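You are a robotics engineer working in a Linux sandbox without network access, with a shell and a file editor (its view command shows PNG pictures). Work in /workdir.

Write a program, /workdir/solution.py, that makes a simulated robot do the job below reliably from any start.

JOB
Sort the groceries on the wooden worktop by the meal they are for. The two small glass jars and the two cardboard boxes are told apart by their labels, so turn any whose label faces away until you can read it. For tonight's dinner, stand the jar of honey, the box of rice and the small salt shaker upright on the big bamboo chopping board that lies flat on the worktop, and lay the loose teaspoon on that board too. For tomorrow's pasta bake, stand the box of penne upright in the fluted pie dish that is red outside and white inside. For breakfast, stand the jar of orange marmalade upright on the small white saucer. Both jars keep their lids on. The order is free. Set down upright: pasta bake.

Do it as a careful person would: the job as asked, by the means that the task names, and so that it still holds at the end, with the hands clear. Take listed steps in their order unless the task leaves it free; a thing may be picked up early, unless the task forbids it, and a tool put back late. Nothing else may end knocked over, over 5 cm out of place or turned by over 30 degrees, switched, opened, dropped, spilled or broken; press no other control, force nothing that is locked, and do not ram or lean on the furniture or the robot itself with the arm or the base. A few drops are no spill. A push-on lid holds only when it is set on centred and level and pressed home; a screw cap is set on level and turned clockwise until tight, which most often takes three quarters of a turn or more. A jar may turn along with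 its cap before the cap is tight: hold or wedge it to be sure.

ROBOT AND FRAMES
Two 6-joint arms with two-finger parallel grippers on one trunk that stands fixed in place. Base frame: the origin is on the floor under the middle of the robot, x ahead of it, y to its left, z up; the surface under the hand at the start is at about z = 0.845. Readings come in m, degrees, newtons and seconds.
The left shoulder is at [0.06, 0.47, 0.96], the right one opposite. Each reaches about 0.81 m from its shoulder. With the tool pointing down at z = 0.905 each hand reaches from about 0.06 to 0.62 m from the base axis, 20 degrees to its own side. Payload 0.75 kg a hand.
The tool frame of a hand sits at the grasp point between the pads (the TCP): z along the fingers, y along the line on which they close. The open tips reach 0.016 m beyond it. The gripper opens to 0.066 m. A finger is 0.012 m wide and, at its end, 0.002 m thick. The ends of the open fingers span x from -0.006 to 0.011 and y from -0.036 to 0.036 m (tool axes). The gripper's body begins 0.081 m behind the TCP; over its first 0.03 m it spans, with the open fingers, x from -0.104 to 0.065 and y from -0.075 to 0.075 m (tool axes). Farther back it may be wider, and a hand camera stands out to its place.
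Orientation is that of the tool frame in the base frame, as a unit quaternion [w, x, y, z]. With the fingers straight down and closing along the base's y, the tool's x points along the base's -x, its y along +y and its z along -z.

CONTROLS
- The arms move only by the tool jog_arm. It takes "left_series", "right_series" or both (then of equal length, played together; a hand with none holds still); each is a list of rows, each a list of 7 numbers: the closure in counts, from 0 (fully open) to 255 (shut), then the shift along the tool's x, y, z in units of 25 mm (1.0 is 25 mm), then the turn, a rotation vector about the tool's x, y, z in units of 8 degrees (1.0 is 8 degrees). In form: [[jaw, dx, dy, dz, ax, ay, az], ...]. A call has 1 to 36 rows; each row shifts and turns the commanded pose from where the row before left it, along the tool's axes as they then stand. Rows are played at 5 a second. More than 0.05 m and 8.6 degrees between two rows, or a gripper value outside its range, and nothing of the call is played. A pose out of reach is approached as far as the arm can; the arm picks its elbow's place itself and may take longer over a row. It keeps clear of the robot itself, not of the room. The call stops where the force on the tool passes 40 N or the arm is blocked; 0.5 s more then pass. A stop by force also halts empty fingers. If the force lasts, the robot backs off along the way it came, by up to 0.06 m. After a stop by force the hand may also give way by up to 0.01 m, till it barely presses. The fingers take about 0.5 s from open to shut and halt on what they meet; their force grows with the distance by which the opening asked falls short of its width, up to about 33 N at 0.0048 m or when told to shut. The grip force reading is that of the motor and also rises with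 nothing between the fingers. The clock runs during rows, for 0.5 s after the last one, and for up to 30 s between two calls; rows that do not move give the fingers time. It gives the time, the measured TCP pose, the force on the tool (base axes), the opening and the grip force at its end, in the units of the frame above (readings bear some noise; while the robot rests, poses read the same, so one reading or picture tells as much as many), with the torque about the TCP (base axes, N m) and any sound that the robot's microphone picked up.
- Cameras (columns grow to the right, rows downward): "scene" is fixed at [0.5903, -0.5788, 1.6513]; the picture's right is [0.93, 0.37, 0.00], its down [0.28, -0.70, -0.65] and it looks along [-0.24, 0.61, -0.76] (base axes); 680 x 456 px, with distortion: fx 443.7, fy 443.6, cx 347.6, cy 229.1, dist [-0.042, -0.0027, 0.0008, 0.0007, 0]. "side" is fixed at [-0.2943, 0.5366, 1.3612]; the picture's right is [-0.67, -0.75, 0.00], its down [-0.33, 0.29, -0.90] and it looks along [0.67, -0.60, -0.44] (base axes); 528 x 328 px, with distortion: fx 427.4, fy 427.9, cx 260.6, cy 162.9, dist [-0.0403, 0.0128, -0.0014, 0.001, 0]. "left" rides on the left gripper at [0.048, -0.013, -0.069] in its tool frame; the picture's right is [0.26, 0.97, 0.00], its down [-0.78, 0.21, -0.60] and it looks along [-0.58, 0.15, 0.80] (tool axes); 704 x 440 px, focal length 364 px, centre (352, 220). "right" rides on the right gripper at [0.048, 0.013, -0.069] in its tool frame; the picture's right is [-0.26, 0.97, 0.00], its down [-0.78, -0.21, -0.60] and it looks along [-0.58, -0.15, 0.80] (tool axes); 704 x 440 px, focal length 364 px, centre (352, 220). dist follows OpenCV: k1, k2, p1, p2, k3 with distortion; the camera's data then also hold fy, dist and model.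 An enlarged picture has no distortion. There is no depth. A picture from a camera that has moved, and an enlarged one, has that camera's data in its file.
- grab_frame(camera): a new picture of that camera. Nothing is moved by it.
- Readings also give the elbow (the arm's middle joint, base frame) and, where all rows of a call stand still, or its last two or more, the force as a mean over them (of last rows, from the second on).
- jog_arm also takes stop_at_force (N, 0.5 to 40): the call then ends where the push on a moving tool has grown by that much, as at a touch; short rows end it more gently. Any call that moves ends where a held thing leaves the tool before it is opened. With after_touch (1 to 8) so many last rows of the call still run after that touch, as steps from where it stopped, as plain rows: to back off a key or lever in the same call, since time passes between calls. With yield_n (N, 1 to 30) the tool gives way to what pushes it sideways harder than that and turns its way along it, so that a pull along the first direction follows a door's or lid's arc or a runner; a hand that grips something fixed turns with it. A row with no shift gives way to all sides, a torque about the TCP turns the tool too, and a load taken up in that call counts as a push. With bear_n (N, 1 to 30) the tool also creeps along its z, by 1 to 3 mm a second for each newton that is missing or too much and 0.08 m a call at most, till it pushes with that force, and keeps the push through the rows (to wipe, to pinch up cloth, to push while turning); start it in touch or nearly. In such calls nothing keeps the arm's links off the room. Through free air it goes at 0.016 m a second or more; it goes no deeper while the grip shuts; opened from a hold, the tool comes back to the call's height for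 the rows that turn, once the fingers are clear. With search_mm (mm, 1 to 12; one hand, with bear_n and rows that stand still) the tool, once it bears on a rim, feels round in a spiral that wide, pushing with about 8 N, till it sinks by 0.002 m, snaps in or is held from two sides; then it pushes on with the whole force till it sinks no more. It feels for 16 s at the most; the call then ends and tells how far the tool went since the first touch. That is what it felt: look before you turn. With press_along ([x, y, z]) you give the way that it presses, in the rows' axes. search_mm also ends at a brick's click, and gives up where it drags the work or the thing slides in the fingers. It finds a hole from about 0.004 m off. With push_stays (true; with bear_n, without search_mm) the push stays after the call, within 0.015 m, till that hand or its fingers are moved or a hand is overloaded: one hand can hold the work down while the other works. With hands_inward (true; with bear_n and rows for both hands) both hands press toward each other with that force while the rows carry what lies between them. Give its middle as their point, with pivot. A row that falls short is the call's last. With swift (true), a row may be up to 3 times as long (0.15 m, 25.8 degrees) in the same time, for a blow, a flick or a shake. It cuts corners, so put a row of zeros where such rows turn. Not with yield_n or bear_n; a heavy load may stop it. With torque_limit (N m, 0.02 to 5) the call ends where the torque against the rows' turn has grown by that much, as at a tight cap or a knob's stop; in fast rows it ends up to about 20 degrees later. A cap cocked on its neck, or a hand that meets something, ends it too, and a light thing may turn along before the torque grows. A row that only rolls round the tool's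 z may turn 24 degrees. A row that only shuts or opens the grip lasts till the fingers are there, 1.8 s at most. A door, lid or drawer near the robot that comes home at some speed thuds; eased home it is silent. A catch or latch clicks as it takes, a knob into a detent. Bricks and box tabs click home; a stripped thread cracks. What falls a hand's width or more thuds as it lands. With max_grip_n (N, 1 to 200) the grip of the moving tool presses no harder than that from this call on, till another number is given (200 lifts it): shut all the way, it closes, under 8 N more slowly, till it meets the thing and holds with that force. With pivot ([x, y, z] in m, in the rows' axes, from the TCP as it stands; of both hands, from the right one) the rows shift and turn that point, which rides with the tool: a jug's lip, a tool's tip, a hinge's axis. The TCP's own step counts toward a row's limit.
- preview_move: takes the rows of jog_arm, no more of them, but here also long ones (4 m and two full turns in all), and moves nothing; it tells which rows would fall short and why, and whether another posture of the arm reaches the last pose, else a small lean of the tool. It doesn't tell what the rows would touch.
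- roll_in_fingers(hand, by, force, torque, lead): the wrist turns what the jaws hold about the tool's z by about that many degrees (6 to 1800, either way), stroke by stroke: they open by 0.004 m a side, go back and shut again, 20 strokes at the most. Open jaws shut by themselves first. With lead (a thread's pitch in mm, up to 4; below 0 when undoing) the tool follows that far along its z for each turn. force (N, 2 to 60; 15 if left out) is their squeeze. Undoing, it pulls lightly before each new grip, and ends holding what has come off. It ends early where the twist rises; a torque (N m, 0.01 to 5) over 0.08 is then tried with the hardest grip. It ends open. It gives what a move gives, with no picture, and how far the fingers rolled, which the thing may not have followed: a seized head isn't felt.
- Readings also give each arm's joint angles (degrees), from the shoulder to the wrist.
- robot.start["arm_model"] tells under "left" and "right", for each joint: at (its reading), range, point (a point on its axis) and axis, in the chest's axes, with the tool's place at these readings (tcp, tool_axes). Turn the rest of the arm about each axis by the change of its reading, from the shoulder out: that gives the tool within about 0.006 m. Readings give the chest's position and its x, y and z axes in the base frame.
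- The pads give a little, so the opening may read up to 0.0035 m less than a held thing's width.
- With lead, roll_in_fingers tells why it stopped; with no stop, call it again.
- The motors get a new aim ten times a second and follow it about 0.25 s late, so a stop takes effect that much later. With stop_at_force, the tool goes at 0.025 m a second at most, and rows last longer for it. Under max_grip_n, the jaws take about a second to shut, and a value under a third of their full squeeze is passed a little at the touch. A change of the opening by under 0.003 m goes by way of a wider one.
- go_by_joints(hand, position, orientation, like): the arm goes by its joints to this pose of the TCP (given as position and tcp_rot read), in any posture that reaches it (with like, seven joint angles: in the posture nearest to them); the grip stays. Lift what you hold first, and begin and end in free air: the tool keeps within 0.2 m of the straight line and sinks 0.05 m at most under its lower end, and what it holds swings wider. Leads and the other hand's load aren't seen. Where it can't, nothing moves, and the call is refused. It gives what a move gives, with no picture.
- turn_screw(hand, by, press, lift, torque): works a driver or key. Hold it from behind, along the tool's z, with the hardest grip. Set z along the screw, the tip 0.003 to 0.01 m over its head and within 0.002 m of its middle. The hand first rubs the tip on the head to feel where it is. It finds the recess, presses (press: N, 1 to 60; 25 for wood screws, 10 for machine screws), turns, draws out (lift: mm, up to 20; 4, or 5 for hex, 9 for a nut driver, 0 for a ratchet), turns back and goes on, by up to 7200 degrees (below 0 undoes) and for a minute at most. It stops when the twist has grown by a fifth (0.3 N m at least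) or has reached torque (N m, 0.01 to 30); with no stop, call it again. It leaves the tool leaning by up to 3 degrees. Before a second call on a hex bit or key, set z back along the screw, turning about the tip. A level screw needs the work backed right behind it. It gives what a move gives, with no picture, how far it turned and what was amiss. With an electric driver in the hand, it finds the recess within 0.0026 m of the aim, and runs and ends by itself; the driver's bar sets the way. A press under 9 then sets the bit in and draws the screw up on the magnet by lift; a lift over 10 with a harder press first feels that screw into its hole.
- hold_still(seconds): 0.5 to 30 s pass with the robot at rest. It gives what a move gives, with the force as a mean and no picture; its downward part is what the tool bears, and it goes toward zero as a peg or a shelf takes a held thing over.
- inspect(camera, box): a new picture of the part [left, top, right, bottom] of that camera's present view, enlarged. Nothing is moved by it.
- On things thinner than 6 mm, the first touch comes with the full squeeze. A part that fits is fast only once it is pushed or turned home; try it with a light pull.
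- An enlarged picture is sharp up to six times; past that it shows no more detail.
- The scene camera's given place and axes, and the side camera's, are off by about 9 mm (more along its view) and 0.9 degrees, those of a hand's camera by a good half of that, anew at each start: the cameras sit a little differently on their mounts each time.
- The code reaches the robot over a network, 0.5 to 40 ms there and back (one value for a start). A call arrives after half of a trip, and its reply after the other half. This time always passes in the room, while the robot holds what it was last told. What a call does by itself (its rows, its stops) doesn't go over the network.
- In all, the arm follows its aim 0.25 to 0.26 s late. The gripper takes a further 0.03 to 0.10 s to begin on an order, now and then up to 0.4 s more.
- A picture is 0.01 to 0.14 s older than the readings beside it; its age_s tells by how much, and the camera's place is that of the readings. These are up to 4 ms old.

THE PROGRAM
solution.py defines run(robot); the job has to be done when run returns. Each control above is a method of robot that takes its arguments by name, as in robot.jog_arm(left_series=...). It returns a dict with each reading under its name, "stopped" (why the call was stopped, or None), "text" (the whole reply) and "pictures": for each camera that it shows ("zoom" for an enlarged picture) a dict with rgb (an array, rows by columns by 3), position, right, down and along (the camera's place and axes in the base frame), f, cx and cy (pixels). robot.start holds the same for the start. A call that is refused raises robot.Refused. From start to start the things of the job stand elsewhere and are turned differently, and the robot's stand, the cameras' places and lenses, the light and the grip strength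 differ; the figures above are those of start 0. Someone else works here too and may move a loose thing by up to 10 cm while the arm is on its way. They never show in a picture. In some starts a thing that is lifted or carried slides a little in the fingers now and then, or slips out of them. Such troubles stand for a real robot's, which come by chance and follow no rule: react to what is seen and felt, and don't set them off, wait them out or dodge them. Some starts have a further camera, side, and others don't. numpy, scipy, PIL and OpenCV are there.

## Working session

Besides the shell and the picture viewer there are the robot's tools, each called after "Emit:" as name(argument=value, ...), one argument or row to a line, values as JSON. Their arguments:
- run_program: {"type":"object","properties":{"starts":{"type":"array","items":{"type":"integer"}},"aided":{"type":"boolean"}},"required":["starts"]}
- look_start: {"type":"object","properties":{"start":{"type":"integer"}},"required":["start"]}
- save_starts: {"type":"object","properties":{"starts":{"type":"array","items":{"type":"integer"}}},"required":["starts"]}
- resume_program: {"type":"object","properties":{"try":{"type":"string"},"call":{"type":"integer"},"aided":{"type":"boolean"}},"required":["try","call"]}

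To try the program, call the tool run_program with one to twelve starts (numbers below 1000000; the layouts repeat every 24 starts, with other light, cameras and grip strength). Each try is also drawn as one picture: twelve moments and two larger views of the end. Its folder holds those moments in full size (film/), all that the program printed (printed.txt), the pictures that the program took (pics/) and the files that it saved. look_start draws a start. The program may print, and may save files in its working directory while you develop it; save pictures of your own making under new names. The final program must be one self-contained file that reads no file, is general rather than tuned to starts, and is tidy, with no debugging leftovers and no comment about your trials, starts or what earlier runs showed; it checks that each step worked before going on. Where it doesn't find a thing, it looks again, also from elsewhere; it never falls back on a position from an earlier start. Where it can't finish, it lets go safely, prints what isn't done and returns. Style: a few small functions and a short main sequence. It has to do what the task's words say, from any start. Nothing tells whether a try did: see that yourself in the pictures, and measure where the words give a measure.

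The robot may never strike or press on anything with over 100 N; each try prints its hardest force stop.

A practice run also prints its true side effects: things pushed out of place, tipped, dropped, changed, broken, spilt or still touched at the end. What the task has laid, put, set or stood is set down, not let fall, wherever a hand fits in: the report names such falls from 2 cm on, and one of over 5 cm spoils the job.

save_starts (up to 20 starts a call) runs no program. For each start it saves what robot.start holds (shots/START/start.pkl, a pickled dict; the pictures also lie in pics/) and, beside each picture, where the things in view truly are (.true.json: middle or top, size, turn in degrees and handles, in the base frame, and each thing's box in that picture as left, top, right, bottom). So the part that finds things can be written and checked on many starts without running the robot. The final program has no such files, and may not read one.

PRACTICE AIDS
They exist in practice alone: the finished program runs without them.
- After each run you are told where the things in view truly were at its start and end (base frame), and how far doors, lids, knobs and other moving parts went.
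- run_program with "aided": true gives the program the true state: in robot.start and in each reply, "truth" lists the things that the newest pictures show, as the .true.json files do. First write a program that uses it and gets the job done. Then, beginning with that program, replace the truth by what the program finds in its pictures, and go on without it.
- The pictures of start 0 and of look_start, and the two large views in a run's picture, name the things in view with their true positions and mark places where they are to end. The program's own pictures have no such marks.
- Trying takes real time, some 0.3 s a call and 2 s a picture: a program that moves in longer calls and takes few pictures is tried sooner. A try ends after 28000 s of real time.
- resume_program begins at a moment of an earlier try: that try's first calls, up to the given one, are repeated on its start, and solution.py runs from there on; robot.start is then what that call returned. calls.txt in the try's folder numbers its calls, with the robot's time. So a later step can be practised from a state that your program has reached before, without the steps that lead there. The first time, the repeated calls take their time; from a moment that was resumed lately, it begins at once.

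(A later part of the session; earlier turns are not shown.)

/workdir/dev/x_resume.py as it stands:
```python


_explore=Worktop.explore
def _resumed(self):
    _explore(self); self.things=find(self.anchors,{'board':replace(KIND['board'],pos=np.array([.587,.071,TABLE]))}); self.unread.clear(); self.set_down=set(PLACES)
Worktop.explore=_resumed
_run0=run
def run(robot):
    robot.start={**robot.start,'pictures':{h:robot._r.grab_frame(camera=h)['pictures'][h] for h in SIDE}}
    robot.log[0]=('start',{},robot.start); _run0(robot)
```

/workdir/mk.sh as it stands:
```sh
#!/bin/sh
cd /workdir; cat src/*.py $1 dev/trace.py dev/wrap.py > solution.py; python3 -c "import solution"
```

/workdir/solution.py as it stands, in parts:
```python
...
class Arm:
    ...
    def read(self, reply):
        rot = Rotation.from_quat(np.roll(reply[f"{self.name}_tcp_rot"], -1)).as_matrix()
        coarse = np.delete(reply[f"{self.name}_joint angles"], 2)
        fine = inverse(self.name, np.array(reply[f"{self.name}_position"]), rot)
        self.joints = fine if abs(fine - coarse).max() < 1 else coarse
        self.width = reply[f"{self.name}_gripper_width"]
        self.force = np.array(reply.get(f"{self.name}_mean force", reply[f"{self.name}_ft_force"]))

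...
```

Emit:
run_program(
  starts=[57,84,68,69,71,72],
  aided=true,
)

```text
start 57: the program ran to its end; ended at 422 s after 324 calls; force stops 0; side effects: none; picture: runs/032_start57/film.png
truly, at the start (base frame, m): honey jar middle [0.358, 0.087, 0.893], turned -173.0 degrees; bamboo chopping board middle [0.59, 0.12, 0.854], turned -90.0 degrees; fragrant rice box middle [0.35, 0.266, 0.93], turned -77.0 degrees; salt shaker middle [0.416, -0.086, 0.889], turned 70.0 degrees; teaspoon middle [0.26, 0.193, 0.852], turned -100.0 degrees; pasta box middle [0.42, -0.21, 0.94], turned -90.0 degrees; pie dish middle [0.61, -0.21, 0.867], turned -90.0 degrees; orange marmalade jar middle [0.319, -0.291, 0.896], turned -175.0 degrees; saucer middle [0.289, -0.106, 0.855], turned -94.0 degrees; lid middle [0.358, 0.087, 0.937], turned -173.0 degrees; lid middle [0.319, -0.291, 0.944], turned -175.0 degrees
truly, at the end (base frame, m): honey jar middle [0.548, 0.176, 0.911], turned -79.0 degrees; bamboo chopping board middle [0.59, 0.12, 0.854], turned -90.0 degrees; fragrant rice box middle [0.651, 0.115, 0.948], turned -45.0 degrees; salt shaker middle [0.547, 0.049, 0.907], turned 100.0 degrees; teaspoon middle [0.45, 0.091, 0.87], turned -90.0 degrees; pasta box middle [0.612, -0.203, 0.947], turned -135.0 degrees; pie dish middle [0.61, -0.21, 0.867], turned -90.0 degrees; orange marmalade jar middle [0.288, -0.106, 0.903], turned -160.0 degrees; saucer middle [0.289, -0.106, 0.855], turned -94.0 degrees; spray bottle trigger middle [0.515, -0.558, 1.07], turned to -0.0 degrees (shut 0.0, open 20.0)
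truly, parts that move: spray bottle trigger turns from 0 (shut) to 20 (open) degrees: -0 at the start, -0 to -0 on the way, -0 at the end; kitchen scale tare button slides from 0 (shut) to 2 (open) mm: -0 at the start, -0 to -0 on the way, -0 at the end; top drawer slides from 0 (shut) to 475 (open) mm: 0 at the start, 0 to 0 on the way, 0 at the end; left double base unit door turns from 0 (shut) to 108 (open) degrees: 0 at the start, 0 to 0 on the way, 0 at the end
All sorted.
real s 711 cpu 73

start 84: the program ran to its end; ended at 432 s after 330 calls; force stops 0; side effects: none; picture: runs/032_start84/film.png
truly, at the start (base frame, m): honey jar middle [0.36, 0.15, 0.893], turned -90.0 degrees; bamboo chopping board middle [0.59, 0.17, 0.854], turned -90.0 degrees; fragrant rice box middle [0.333, 0.332, 0.93], turned -12.0 degrees; salt shaker middle [0.479, 0.01, 0.889], turned -109.0 degrees; teaspoon middle [0.253, 0.198, 0.852], turned 53.0 degrees; pasta box middle [0.418, -0.129, 0.94], turned 83.0 degrees; pie dish middle [0.636, -0.166, 0.867], turned 91.0 degrees; orange marmalade jar middle [0.264, -0.202, 0.896], turned 171.0 degrees; saucer middle [0.295, -0.061, 0.855], turned 0.0 degrees; lid middle [0.264, -0.202, 0.944], turned 171.0 degrees; lid middle [0.36, 0.15, 0.937], turned -90.0 degrees; egg middle [0.3, 0.56, 0.866], turned -90.0 degrees
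truly, at the end (base frame, m): honey jar middle [0.548, 0.231, 0.911], turned -89.0 degrees; bamboo chopping board middle [0.59, 0.17, 0.854], turned -90.0 degrees; fragrant rice box middle [0.655, 0.17, 0.948], turned -16.0 degrees; salt shaker middle [0.569, 0.101, 0.907], turned -109.0 degrees; teaspoon middle [0.45, 0.147, 0.87], turned 90.0 degrees; pasta box middle [0.641, -0.165, 0.947], turned 44.0 degrees; pie dish middle [0.636, -0.166, 0.867], turned 91.0 degrees; orange marmalade jar middle [0.295, -0.06, 0.903], turned -117.0 degrees; saucer middle [0.295, -0.061, 0.855], turned 0.0 degrees; spray bottle trigger middle [0.515, -0.508, 1.07], turned to -0.0 degrees (shut 0.0, open 20.0)
truly, parts that move: spray bottle trigger turns from 0 (shut) to 20 (open) degrees: -0 at the start, -0 to -0 on the way, -0 at the end; kitchen scale tare button slides from 0 (shut) to 2 (open) mm: -0 at the start, -0 to -0 on the way, -0 at the end; top drawer slides from 0 (shut) to 475 (open) mm: 0 at the start, 0 to 0 on the way, 0 at the end; left double base unit door turns from 0 (shut) to 108 (open) degrees: 0 at the start, 0 to 0 on the way, 0 at the end
All sorted.
real s 673 cpu 80

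start 68: the program ran to its end; ended at 426 s after 321 calls; force stops 0; side effects: none; picture: runs/032_start68/film.png
truly, at the start (base frame, m): honey jar middle [0.36, 0.15, 0.893], turned -90.0 degrees; bamboo chopping board middle [0.59, 0.17, 0.854], turned -90.0 degrees; fragrant rice box middle [0.355, 0.386, 0.93], turned -10.0 degrees; salt shaker middle [0.419, 0.009, 0.889], turned 104.0 degrees; teaspoon middle [0.268, 0.118, 0.852], turned -103.0 degrees; pasta box middle [0.405, -0.171, 0.94], turned 3.0 degrees; pie dish middle [0.61, -0.16, 0.867], turned -90.0 degrees; orange marmalade jar middle [0.258, -0.219, 0.896], turned 153.0 degrees; saucer middle [0.3, -0.05, 0.855], turned -90.0 degrees; lid middle [0.36, 0.15, 0.937], turned -90.0 degrees; lid middle [0.258, -0.219, 0.944], turned 153.0 degrees; egg middle [0.3, 0.56, 0.866], turned -90.0 degrees; sponge middle [0.52, -0.37, 0.861]
truly, at the end (base frame, m): honey jar middle [0.547, 0.229, 0.911], turned -90.0 degrees; bamboo chopping board middle [0.59, 0.17, 0.854], turned -90.0 degrees; fragrant rice box middle [0.652, 0.165, 0.948], turned -16.0 degrees; salt shaker middle [0.568, 0.099, 0.907], turned 105.0 degrees; teaspoon middle [0.45, 0.143, 0.87], turned -90.0 degrees; pasta box middle [0.615, -0.163, 0.947], turned 15.0 degrees; pie dish middle [0.61, -0.16, 0.867], turned -90.0 degrees; orange marmalade jar middle [0.298, -0.049, 0.903], turned -121.0 degrees; saucer middle [0.3, -0.05, 0.855], turned -90.0 degrees; spray bottle trigger middle [0.515, -0.508, 1.07], turned to -0.0 degrees (shut 0.0, open 20.0)
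truly, parts that move: spray bottle trigger turns from 0 (shut) to 20 (open) degrees: -0 at the start, -0 to -0 on the way, -0 at the end; left double base unit door turns from 0 (shut) to 108 (open) degrees: 0 at the start, 0 to 0 on the way, 0 at the end
All sorted.
real s 714 cpu 77

start 69: the program ran to its end; ended at 358 s after 271 calls; force stops 0; side effects: none; picture: runs/032_start69/film.png
truly, at the start (base frame, m): honey jar middle [0.36, 0.1, 0.893], turned -90.0 degrees; bamboo chopping board middle [0.59, 0.12, 0.854], turned -90.0 degrees; fragrant rice box middle [0.351, 0.227, 0.93], turned -106.0 degrees; salt shaker middle [0.363, 0.015, 0.889], turned 88.0 degrees; teaspoon middle [0.268, 0.068, 0.852], turned 102.0 degrees; pasta box middle [0.42, -0.21, 0.94], turned -90.0 degrees; pie dish middle [0.63, -0.171, 0.867], turned -173.0 degrees; orange marmalade jar middle [0.304, -0.371, 0.896], turned -121.0 degrees; saucer middle [0.289, -0.13, 0.855], turned 86.0 degrees; lid middle [0.36, 0.1, 0.937], turned -90.0 degrees; lid middle [0.304, -0.371, 0.944], turned -121.0 degrees
truly, at the end (base frame, m): honey jar middle [0.544, 0.178, 0.911], turned -75.0 degrees; bamboo chopping board middle [0.59, 0.12, 0.854], turned -90.0 degrees; fragrant rice box middle [0.653, 0.119, 0.948], turned -46.0 degrees; salt shaker middle [0.55, 0.048, 0.907], turned 88.0 degrees; teaspoon middle [0.448, 0.095, 0.87], turned 90.0 degrees; pasta box middle [0.629, -0.168, 0.947], turned -135.0 degrees; pie dish middle [0.63, -0.171, 0.867], turned -173.0 degrees; orange marmalade jar middle [0.286, -0.13, 0.903], turned -105.0 degrees; saucer middle [0.289, -0.13, 0.855], turned 86.0 degrees; spray bottle trigger middle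 [0.516, -0.557, 1.07], turned to -0.0 degrees (shut 0.0, open 20.0)
truly, parts that move: spray bottle trigger turns from 0 (shut) to 20 (open) degrees: -0 at the start, -0 to -0 on the way, -0 at the end; kitchen scale tare button slides from 0 (shut) to 2 (open) mm: -0 at the start, -0 to -0 on the way, -0 at the end; top drawer slides from 0 (shut) to 475 (open) mm: 0 at the start, 0 to 0 on the way, 0 at the end; left double base unit door turns from 0 (shut) to 108 (open) degrees: 0 at the start, 0 to 0 on the way, 0 at the end
All sorted.
real s 594 cpu 68

start 71: the program ran to its end; ended at 477 s after 371 calls; force stops 0; side effects: none; picture: runs/032_start71/film.png
truly, at the start (base frame, m): honey jar middle [0.376, 0.139, 0.893], turned 174.0 degrees; bamboo chopping board middle [0.64, 0.17, 0.854], turned -90.0 degrees; fragrant rice box middle [0.336, 0.316, 0.93], turned 97.0 degrees; salt shaker middle [0.43, 0.065, 0.889], turned -90.0 degrees; teaspoon middle [0.31, 0.13, 0.852], turned -90.0 degrees; pasta box middle [0.489, -0.118, 0.94], turned 77.0 degrees; pie dish middle [0.679, -0.098, 0.867], turned -85.0 degrees; orange marmalade jar middle [0.312, -0.189, 0.896], turned 179.0 degrees; saucer middle [0.35, -0.05, 0.855], turned -90.0 degrees; lid middle [0.376, 0.139, 0.937], turned 174.0 degrees; lid middle [0.312, -0.189, 0.944], turned 178.0 degrees
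truly, at the end (base frame, m): honey jar middle [0.595, 0.228, 0.911], turned -78.0 degrees; bamboo chopping board middle [0.64, 0.17, 0.854], turned -90.0 degrees; fragrant rice box middle [0.703, 0.167, 0.948], turned 150.0 degrees; salt shaker middle [0.596, 0.099, 0.907], turned -90.0 degrees; teaspoon middle [0.497, 0.14, 0.87], turned -90.0 degrees; pasta box middle [0.679, -0.097, 0.947], turned 46.0 degrees; pie dish middle [0.679, -0.098, 0.867], turned -86.0 degrees; orange marmalade jar middle [0.347, -0.051, 0.903], turned -115.0 degrees; saucer middle [0.35, -0.05, 0.855], turned -90.0 degrees; spray bottle trigger middle [0.566, -0.507, 1.07], turned to -0.0 degrees (shut 0.0, open 20.0)
truly, parts that move: spray bottle trigger turns from 0 (shut) to 20 (open) degrees: -0 at the start, -0 to -0 on the way, -0 at the end; left double base unit door turns from 0 (shut) to 108 (open) degrees: 0 at the start, 0 to 0 on the way, 0 at the end
All sorted.
real s 722 cpu 79

start 72: the program ran to its end; ended at 432 s after 327 calls; force stops 0; side effects: none; picture: runs/032_start72/film.png
truly, at the start (base frame, m): honey jar middle [0.346, 0.219, 0.893], turned -96.0 degrees; bamboo chopping board middle [0.59, 0.22, 0.854], turned -90.0 degrees; fragrant rice box middle [0.336, 0.334, 0.93], turned -77.0 degrees; salt shaker middle [0.341, 0.06, 0.889], turned -16.0 degrees; teaspoon middle [0.239, 0.139, 0.852], turned -67.0 degrees; pasta box middle [0.433, -0.104, 0.94], turned 92.0 degrees; pie dish middle [0.622, -0.107, 0.867], turned 179.0 degrees; orange marmalade jar middle [0.293, -0.242, 0.896], turned 141.0 degrees; saucer middle [0.272, -0.069, 0.855], turned -7.0 degrees; lid middle [0.346, 0.219, 0.937], turned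 -96.0 degrees; lid middle [0.293, -0.242, 0.944], turned 141.0 degrees; sponge middle [0.52, -0.32, 0.861]; egg middle [0.3, 0.61, 0.866], turned -90.0 degrees
truly, at the end (base frame, m): honey jar middle [0.546, 0.277, 0.911], turned -80.0 degrees; bamboo chopping board middle [0.59, 0.22, 0.854], turned -90.0 degrees; fragrant rice box middle [0.648, 0.213, 0.948], turned -45.0 degrees; salt shaker middle [0.569, 0.152, 0.907], turned -15.0 degrees; teaspoon middle [0.468, 0.196, 0.87], turned 91.0 degrees; pasta box middle [0.621, -0.107, 0.947], turned 60.0 degrees; pie dish middle [0.622, -0.107, 0.867], turned 179.0 degrees; orange marmalade jar middle [0.273, -0.067, 0.903], turned -120.0 degrees; saucer middle [0.272, -0.069, 0.855], turned -7.0 degrees; spray bottle trigger middle [0.515, -0.458, 1.07], turned to -0.0 degrees (shut 0.0, open 20.0)
truly, parts that move: spray bottle trigger turns from 0 (shut) to 20 (open) degrees: -0 at the start, -0 to -0 on the way, -0 at the end; top drawer slides from 0 (shut) to 475 (open) mm: 0 at the start, 0 to 0 on the way, 0 at the end; left double base unit door turns from 0 (shut) to 108 (open) degrees: 0 at the start, 0 to 0 on the way, 0 at the end
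All sorted.
real s 731 cpu 80
```

```bash
cd /workdir && mkdir -p bak/src_032 && cp src/*.py bak/src_032/ && sed -i "s/{'board':replace(KIND\['board'\],pos=np.array(\[.587,.071,TABLE\]))}/{n:t for n,t in self.things.items() if t.floor}/" dev/x_resume.py && ./mk.sh dev/x_resume.py
```

```text
(no output)
```

Emit:
resume_program(
  try="026_start84",
  call=148,
  aided=true,
)

```text
start 84: the program ran to its end; ended at 515 s after 217 calls; force stops 0; side effects: none; picture: runs/033_start84/film.png
truly, at the start (base frame, m): honey jar middle [0.36, 0.15, 0.893], turned -90.0 degrees; bamboo chopping board middle [0.59, 0.17, 0.854], turned -90.0 degrees; fragrant rice box middle [0.333, 0.332, 0.93], turned -12.0 degrees; salt shaker middle [0.479, 0.01, 0.889], turned -109.0 degrees; teaspoon middle [0.253, 0.198, 0.852], turned 53.0 degrees; pasta box middle [0.418, -0.129, 0.94], turned 83.0 degrees; pie dish middle [0.636, -0.166, 0.867], turned 91.0 degrees; orange marmalade jar middle [0.264, -0.202, 0.896], turned 171.0 degrees; saucer middle [0.295, -0.061, 0.855], turned 0.0 degrees; lid middle [0.264, -0.202, 0.944], turned 171.0 degrees; lid middle [0.36, 0.15, 0.937], turned -90.0 degrees; egg middle [0.3, 0.56, 0.866], turned -90.0 degrees
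truly, at the end (base frame, m): honey jar middle [0.532, 0.229, 0.911], turned -101.0 degrees; bamboo chopping board middle [0.59, 0.17, 0.854], turned -90.0 degrees; fragrant rice box middle [0.657, 0.169, 0.948], turned -15.0 degrees; salt shaker middle [0.568, 0.101, 0.907], turned -109.0 degrees; teaspoon middle [0.448, 0.151, 0.87], turned 88.0 degrees; pasta box middle [0.641, -0.167, 0.947], turned 44.0 degrees; pie dish middle [0.636, -0.166, 0.867], turned 91.0 degrees; orange marmalade jar middle [0.293, -0.06, 0.903], turned 171.0 degrees; saucer middle [0.295, -0.061, 0.855], turned 0.0 degrees; spray bottle trigger middle [0.515, -0.508, 1.07], turned to -0.0 degrees (shut 0.0, open 20.0)
truly, parts that move: spray bottle trigger turns from 0 (shut) to 20 (open) degrees: -0 at the start, -0 to -0 on the way, -0 at the end; left double base unit door turns from 0 (shut) to 108 (open) degrees: 0 at the start, 0 to 0 on the way, 0 at the end; top drawer slides from 0 (shut) to 475 (open) mm: 0 at the start, 0 to 0 on the way, 0 at the end
All sorted.
real s 366 cpu 74
```

```bash
cd /workdir && cat src/*.py > solution.py && python3 -c "import solution" && awk 'length>100' solution.py; grep -n -i -E "truth|open\(|pickle|debug|trial" solution.py; python3 - <<'E'
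import ast,re
s=open('/workdir/solution.py').read(); t=ast.parse(s)
names=[n.name for n in ast.walk(t) if isinstance(n,(ast.FunctionDef,ast.ClassDef))]+[x.id for n in t.body if isinstance(n,ast.Assign) for x in ast.walk(n.targets[0]) if isinstance(x,ast.Name)]
print('unused:',[n for n in names if len(re.findall(r'\b%s\b'%n,s))<2])
E
md5sum solution.py
```

```text
unused: ['run']
5ff0a75ab30bf4d7cc97ae7f72038ca7  solution.py
```

Emit:
run_program(
  starts=[110,111,112,113,114,115,116,117],
)

```text
start 110: the program ran to its end; ended at 439 s after 322 calls; force stops 0; side effects: none; picture: runs/034_start110/film.png
truly, at the start (base frame, m): honey jar middle [0.331, 0.168, 0.893], turned 179.0 degrees; bamboo chopping board middle [0.59, 0.17, 0.854], turned -90.0 degrees; fragrant rice box middle [0.34, 0.301, 0.93], turned 0.0 degrees; salt shaker middle [0.373, 0.078, 0.889], turned -99.0 degrees; teaspoon middle [0.26, 0.13, 0.852], turned -90.0 degrees; pasta box middle [0.437, -0.175, 0.94], turned 91.0 degrees; pie dish middle [0.619, -0.11, 0.867], turned -85.0 degrees; orange marmalade jar middle [0.261, -0.299, 0.896], turned -96.0 degrees; saucer middle [0.3, -0.05, 0.855], turned -90.0 degrees; lid middle [0.331, 0.168, 0.937], turned 179.0 degrees; lid middle [0.261, -0.299, 0.944], turned -96.0 degrees; egg middle [0.3, 0.56, 0.866], turned -90.0 degrees; sponge middle [0.52, -0.37, 0.861]
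truly, at the end (base frame, m): honey jar middle [0.548, 0.23, 0.911], turned -72.0 degrees; bamboo chopping board middle [0.59, 0.17, 0.854], turned -90.0 degrees; fragrant rice box middle [0.652, 0.169, 0.948], turned -16.0 degrees; salt shaker middle [0.567, 0.099, 0.907], turned -100.0 degrees; teaspoon middle [0.466, 0.141, 0.87], turned -91.0 degrees; pasta box middle [0.621, -0.108, 0.947], turned 58.0 degrees; pie dish middle [0.619, -0.11, 0.867], turned -85.0 degrees; orange marmalade jar middle [0.301, -0.049, 0.903], turned -97.0 degrees; saucer middle [0.3, -0.05, 0.855], turned -90.0 degrees; spray bottle trigger middle [0.516, -0.507, 1.07], turned to -0.0 degrees (shut 0.0, open 20.0)
truly, parts that move: spray bottle trigger turns from 0 (shut) to 20 (open) degrees: -0 at the start, -0 to -0 on the way, -0 at the end; left double base unit door turns from 0 (shut) to 108 (open) degrees: 0 at the start, 0 to 0 on the way, 0 at the end
All sorted.

start 111: the program ran to its end; ended at 436 s after 327 calls; force stops 0; side effects: none; picture: runs/034_start111/film.png
truly, at the start (base frame, m): honey jar middle [0.41, 0.15, 0.893], turned -90.0 degrees; bamboo chopping board middle [0.64, 0.17, 0.854], turned -90.0 degrees; fragrant rice box middle [0.415, 0.339, 0.93], turned -97.0 degrees; salt shaker middle [0.407, 0.069, 0.889], turned 127.0 degrees; teaspoon middle [0.284, 0.167, 0.852], turned -78.0 degrees; pasta box middle [0.47, -0.16, 0.94], turned -90.0 degrees; pie dish middle [0.647, -0.104, 0.867], turned 178.0 degrees; orange marmalade jar middle [0.35, -0.264, 0.896], turned 102.0 degrees; saucer middle [0.35, -0.05, 0.855], turned -90.0 degrees; lid middle [0.41, 0.15, 0.937], turned -90.0 degrees; lid middle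 [0.35, -0.264, 0.944], turned 102.0 degrees; egg middle [0.35, 0.56, 0.866], turned -90.0 degrees
truly, at the end (base frame, m): honey jar middle [0.596, 0.228, 0.911], turned -87.0 degrees; bamboo chopping board middle [0.64, 0.17, 0.854], turned -90.0 degrees; fragrant rice box middle [0.702, 0.17, 0.948], turned -30.0 degrees; salt shaker middle [0.597, 0.099, 0.907], turned 127.0 degrees; teaspoon middle [0.501, 0.142, 0.87], turned -91.0 degrees; pasta box middle [0.647, -0.1, 0.947], turned -120.0 degrees; pie dish middle [0.647, -0.104, 0.867], turned 177.0 degrees; orange marmalade jar middle [0.347, -0.05, 0.903], turned -118.0 degrees; saucer middle [0.35, -0.05, 0.855], turned -90.0 degrees; spray bottle trigger middle [0.566, -0.507, 1.07], turned to -0.0 degrees (shut 0.0, open 20.0)
truly, parts that move: spray bottle trigger turns from 0 (shut) to 20 (open) degrees: -0 at the start, -0 to -0 on the way, -0 at the end; kitchen scale tare button slides from 0 (shut) to 2 (open) mm: -0 at the start, -0 to -0 on the way, -0 at the end; top drawer slides from 0 (shut) to 475 (open) mm: 0 at the start, 0 to 0 on the way, 0 at the end; left double base unit door turns from 0 (shut) to 108 (open) degrees: 0 at the start, 0 to 0 on the way, 0 at the end
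All sorted.

start 112: the program ran to its end; ended at 382 s after 275 calls; force stops 0; side effects: none; picture: runs/034_start112/film.png
truly, at the start (base frame, m): honey jar middle [0.349, 0.156, 0.893], turned -39.0 degrees; bamboo chopping board middle [0.59, 0.17, 0.854], turned -90.0 degrees; fragrant rice box middle [0.35, 0.29, 0.93], turned -90.0 degrees; salt shaker middle [0.441, -0.021, 0.889], turned 153.0 degrees; teaspoon middle [0.295, 0.034, 0.852], turned -139.0 degrees; pasta box middle [0.42, -0.16, 0.94], turned -90.0 degrees; pie dish middle [0.61, -0.16, 0.867], turned -90.0 degrees; orange marmalade jar middle [0.309, -0.307, 0.896], turned -142.0 degrees; saucer middle [0.28, -0.135, 0.855], turned -111.0 degrees; lid middle [0.349, 0.156, 0.937], turned -39.0 degrees; lid middle [0.309, -0.307, 0.944], turned -142.0 degrees; sponge middle [0.52, -0.37, 0.861]; egg middle [0.3, 0.56, 0.866], turned -90.0 degrees
truly, at the end (base frame, m): honey jar middle [0.547, 0.228, 0.911], turned -39.0 degrees; bamboo chopping board middle [0.59, 0.17, 0.854], turned -90.0 degrees; fragrant rice box middle [0.651, 0.165, 0.948], turned -44.0 degrees; salt shaker middle [0.567, 0.1, 0.907], turned 168.0 degrees; teaspoon middle [0.448, 0.145, 0.87], turned -89.0 degrees; pasta box middle [0.612, -0.156, 0.947], turned -135.0 degrees; pie dish middle [0.61, -0.16, 0.867], turned -90.0 degrees; orange marmalade jar middle [0.279, -0.135, 0.903], turned -128.0 degrees; saucer middle [0.28, -0.135, 0.855], turned -111.0 degrees; spray bottle trigger middle [0.516, -0.507, 1.07], turned to -0.0 degrees (shut 0.0, open 20.0)
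truly, parts that move: spray bottle trigger turns from 0 (shut) to 20 (open) degrees: -0 at the start, -0 to -0 on the way, -0 at the end; top drawer slides from 0 (shut) to 475 (open) mm: 0 at the start, 0 to 0 on the way, 0 at the end; left double base unit door turns from 0 (shut) to 108 (open) degrees: 0 at the start, 0 to 0 on the way, 0 at the end
All sorted.

start 113: the program ran to its end; ended at 373 s after 281 calls; force stops 0; side effects: none; picture: runs/034_start113/film.png
truly, at the start (base frame, m): honey jar middle [0.396, 0.209, 0.893], turned -27.0 degrees; bamboo chopping board middle [0.64, 0.22, 0.854], turned -90.0 degrees; fragrant rice box middle [0.429, 0.434, 0.93], turned 82.0 degrees; salt shaker middle [0.474, 0.057, 0.889], turned 51.0 degrees; teaspoon middle [0.294, 0.189, 0.852], turned 92.0 degrees; pasta box middle [0.47, -0.11, 0.94], turned -90.0 degrees; pie dish middle [0.669, -0.087, 0.867], turned -85.0 degrees; orange marmalade jar middle [0.318, -0.135, 0.896], turned -80.0 degrees; saucer middle [0.35, 0.0, 0.855], turned -90.0 degrees; lid middle [0.318, -0.135, 0.944], turned -80.0 degrees; lid middle [0.396, 0.209, 0.937], turned -27.0 degrees; sponge middle [0.57, -0.32, 0.861]
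truly, at the end (base frame, m): honey jar middle [0.594, 0.284, 0.911], turned -27.0 degrees; bamboo chopping board middle [0.64, 0.22, 0.854], turned -90.0 degrees; fragrant rice box middle [0.698, 0.219, 0.948], turned 150.0 degrees; salt shaker middle [0.618, 0.151, 0.907], turned 51.0 degrees; teaspoon middle [0.496, 0.192, 0.87], turned 91.0 degrees; pasta box middle [0.672, -0.086, 0.947], turned -135.0 degrees; pie dish middle [0.669, -0.087, 0.867], turned -85.0 degrees; orange marmalade jar middle [0.35, 0.002, 0.903], turned -79.0 degrees; saucer middle [0.35, 0.0, 0.855], turned -90.0 degrees; spray bottle trigger middle [0.566, -0.457, 1.07], turned to -0.0 degrees (shut 0.0, open 20.0)
truly, parts that move: spray bottle trigger turns from 0 (shut) to 20 (open) degrees: -0 at the start, -0 to -0 on the way, -0 at the end; kitchen scale tare button slides from 0 (shut) to 2 (open) mm: -0 at the start, -0 to -0 on the way, -0 at the end; top drawer slides from 0 (shut) to 475 (open) mm: 0 at the start, 0 to 0 on the way, 0 at the end; left double base unit door turns from 0 (shut) to 108 (open) degrees: 0 at the start, 0 to 0 on the way, 0 at the end
All sorted.

start 114: the program ran to its end; ended at 506 s after 383 calls; force stops 0; side effects: none; picture: runs/034_start114/film.png
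truly, at the start (base frame, m): honey jar middle [0.346, 0.217, 0.893], turned 92.0 degrees; bamboo chopping board middle [0.59, 0.22, 0.854], turned -90.0 degrees; fragrant rice box middle [0.414, 0.384, 0.93], turned -178.0 degrees; salt shaker middle [0.427, 0.056, 0.889], turned -149.0 degrees; teaspoon middle [0.267, 0.328, 0.852], turned 81.0 degrees; pasta box middle [0.445, -0.046, 0.94], turned -90.0 degrees; pie dish middle [0.631, -0.103, 0.867], turned -4.0 degrees; orange marmalade jar middle [0.324, -0.17, 0.896], turned 95.0 degrees; saucer middle [0.3, 0.0, 0.855], turned -90.0 degrees; lid middle [0.324, -0.17, 0.944], turned 94.0 degrees; lid middle [0.346, 0.217, 0.937], turned 92.0 degrees; sponge middle [0.52, -0.32, 0.861]
truly, at the end (base frame, m): honey jar middle [0.545, 0.277, 0.911], turned -55.0 degrees; bamboo chopping board middle [0.59, 0.22, 0.854], turned -90.0 degrees; fragrant rice box middle [0.647, 0.216, 0.948], turned 179.0 degrees; salt shaker middle [0.55, 0.152, 0.907], turned -150.0 degrees; teaspoon middle [0.447, 0.191, 0.87], turned 89.0 degrees; pasta box middle [0.634, -0.102, 0.947], turned -121.0 degrees; pie dish middle [0.631, -0.103, 0.867], turned -4.0 degrees; orange marmalade jar middle [0.303, 0.004, 0.903], turned -111.0 degrees; saucer middle [0.3, 0.0, 0.855], turned -90.0 degrees; spray bottle trigger middle [0.516, -0.457, 1.07], turned to -0.0 degrees (shut 0.0, open 20.0)
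truly, parts that move: spray bottle trigger turns from 0 (shut) to 20 (open) degrees: -0 at the start, -0 to -0 on the way, -0 at the end; top drawer slides from 0 (shut) to 475 (open) mm: 0 at the start, 0 to 0 on the way, 0 at the end; kitchen scale tare button slides from 0 (shut) to 2 (open) mm: -0 at the start, -0 to -0 on the way, -0 at the end; left double base unit door turns from 0 (shut) to 108 (open) degrees: 0 at the start, 0 to 0 on the way, 0 at the end
All sorted.

start 115: the program ran to its end; ended at 591 s after 411 calls; force stops 0; side effects: none; picture: runs/034_start115/film.png
truly, at the start (base frame, m): honey jar middle [0.343, 0.176, 0.893], turned -15.0 degrees; bamboo chopping board middle [0.59, 0.17, 0.854], turned -90.0 degrees; fragrant rice box middle [0.3, 0.341, 0.93], turned 22.0 degrees; salt shaker middle [0.314, 0.073, 0.889], turned 45.0 degrees; teaspoon middle [0.236, 0.118, 0.852], turned 73.0 degrees; pasta box middle [0.421, -0.111, 0.94], turned 87.0 degrees; pie dish middle [0.604, -0.155, 0.867], turned -95.0 degrees; orange marmalade jar middle [0.254, -0.264, 0.896], turned 128.0 degrees; saucer middle [0.3, -0.05, 0.855], turned -90.0 degrees; lid middle [0.343, 0.176, 0.937], turned -15.0 degrees; lid middle [0.254, -0.264, 0.944], turned 128.0 degrees
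truly, at the end (base frame, m): honey jar middle [0.544, 0.229, 0.911], turned -15.0 degrees; bamboo chopping board middle [0.59, 0.17, 0.854], turned -90.0 degrees; fragrant rice box middle [0.655, 0.167, 0.948], turned -15.0 degrees; salt shaker middle [0.566, 0.102, 0.907], turned 45.0 degrees; teaspoon middle [0.448, 0.147, 0.87], turned 89.0 degrees; pasta box middle [0.602, -0.154, 0.947], turned 60.0 degrees; pie dish middle [0.604, -0.155, 0.867], turned -95.0 degrees; orange marmalade jar middle [0.301, -0.05, 0.903], turned -126.0 degrees; saucer middle [0.3, -0.05, 0.855], turned -90.0 degrees; spray bottle trigger middle [0.516, -0.507, 1.07], turned to -0.0 degrees (shut 0.0, open 20.0)
truly, parts that move: spray bottle trigger turns from 0 (shut) to 20 (open) degrees: -0 at the start, -0 to -0 on the way, -0 at the end
teaspoon: it slipped out of the fingers
marmalade: it slipped out of the fingers
All sorted.

start 116: the program ran to its end; ended at 437 s after 315 calls; force stops 0; side effects: none; picture: runs/034_start116/film.png
truly, at the start (base frame, m): honey jar middle [0.36, 0.15, 0.893], turned -90.0 degrees; bamboo chopping board middle [0.59, 0.17, 0.854], turned -90.0 degrees; fragrant rice box middle [0.355, 0.386, 0.93], turned -10.0 degrees; salt shaker middle [0.419, 0.009, 0.889], turned 104.0 degrees; teaspoon middle [0.268, 0.118, 0.852], turned -103.0 degrees; pasta box middle [0.405, -0.171, 0.94], turned 3.0 degrees; pie dish middle [0.61, -0.16, 0.867], turned -90.0 degrees; orange marmalade jar middle [0.258, -0.219, 0.896], turned 153.0 degrees; saucer middle [0.3, -0.05, 0.855], turned -90.0 degrees; lid middle [0.36, 0.15, 0.937], turned -90.0 degrees; lid middle [0.258, -0.219, 0.944], turned 153.0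 degrees
truly, at the end (base frame, m): honey jar middle [0.548, 0.228, 0.911], turned -90.0 degrees; bamboo chopping board middle [0.59, 0.17, 0.854], turned -90.0 degrees; fragrant rice box middle [0.649, 0.163, 0.948], turned -16.0 degrees; salt shaker middle [0.549, 0.101, 0.907], turned 104.0 degrees; teaspoon middle [0.451, 0.144, 0.87], turned -90.0 degrees; pasta box middle [0.617, -0.16, 0.947], turned 14.0 degrees; pie dish middle [0.61, -0.16, 0.867], turned -90.0 degrees; orange marmalade jar middle [0.3, -0.048, 0.903], turned -117.0 degrees; saucer middle [0.3, -0.05, 0.855], turned -90.0 degrees; spray bottle trigger middle [0.515, -0.508, 1.07], turned to -0.0 degrees (shut 0.0, open 20.0)
truly, parts that move: spray bottle trigger turns from 0 (shut) to 20 (open) degrees: -0 at the start, -0 to -0 on the way, -0 at the end; kitchen scale tare button slides from 0 (shut) to 2 (open) mm: -0 at the start, -0 to -0 on the way, -0 at the end; top drawer slides from 0 (shut) to 475 (open) mm: 0 at the start, 0 to 0 on the way, 0 at the end; left double base unit door turns from 0 (shut) to 108 (open) degrees: 0 at the start, 0 to 0 on the way, 0 at the end
All sorted.

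start 117: the program ran to its end; ended at 399 s after 289 calls; force stops 0; side effects: none; picture: runs/034_start117/film.png
truly, at the start (base frame, m): honey jar middle [0.36, 0.1, 0.893], turned -90.0 degrees; bamboo chopping board middle [0.59, 0.12, 0.854], turned -90.0 degrees; fragrant rice box middle [0.351, 0.227, 0.93], turned -106.0 degrees; salt shaker middle [0.363, 0.015, 0.889], turned 88.0 degrees; teaspoon middle [0.268, 0.068, 0.852], turned 102.0 degrees; pasta box middle [0.42, -0.21, 0.94], turned -90.0 degrees; pie dish middle [0.63, -0.171, 0.867], turned -173.0 degrees; orange marmalade jar middle [0.304, -0.371, 0.896], turned -121.0 degrees; saucer middle [0.289, -0.13, 0.855], turned 86.0 degrees; lid middle [0.36, 0.1, 0.937], turned -90.0 degrees; lid middle [0.304, -0.371, 0.944], turned -121.0 degrees
truly, at the end (base frame, m): honey jar middle [0.504, 0.18, 0.911], turned -60.0 degrees; bamboo chopping board middle [0.59, 0.12, 0.854], turned -90.0 degrees; fragrant rice box middle [0.611, 0.141, 0.948], turned 165.0 degrees; salt shaker middle [0.548, 0.048, 0.907], turned 88.0 degrees; teaspoon middle [0.449, 0.098, 0.87], turned 90.0 degrees; pasta box middle [0.633, -0.167, 0.947], turned -135.0 degrees; pie dish middle [0.63, -0.171, 0.867], turned -173.0 degrees; orange marmalade jar middle [0.288, -0.131, 0.903], turned -106.0 degrees; saucer middle [0.289, -0.13, 0.855], turned 86.0 degrees; spray bottle trigger middle [0.516, -0.557, 1.07], turned to -0.0 degrees (shut 0.0, open 20.0)
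truly, parts that move: spray bottle trigger turns from 0 (shut) to 20 (open) degrees: -0 at the start, -0 to -0 on the way, -0 at the end; kitchen scale tare button slides from 0 (shut) to 2 (open) mm: -0 at the start, -0 to -0 on the way, -0 at the end; top drawer slides from 0 (shut) to 475 (open) mm: 0 at the start, 0 to 0 on the way, 0 at the end; left double base unit door turns from 0 (shut) to 108 (open) degrees: 0 at the start, 0 to 0 on the way, 0 at the end
All sorted.
```

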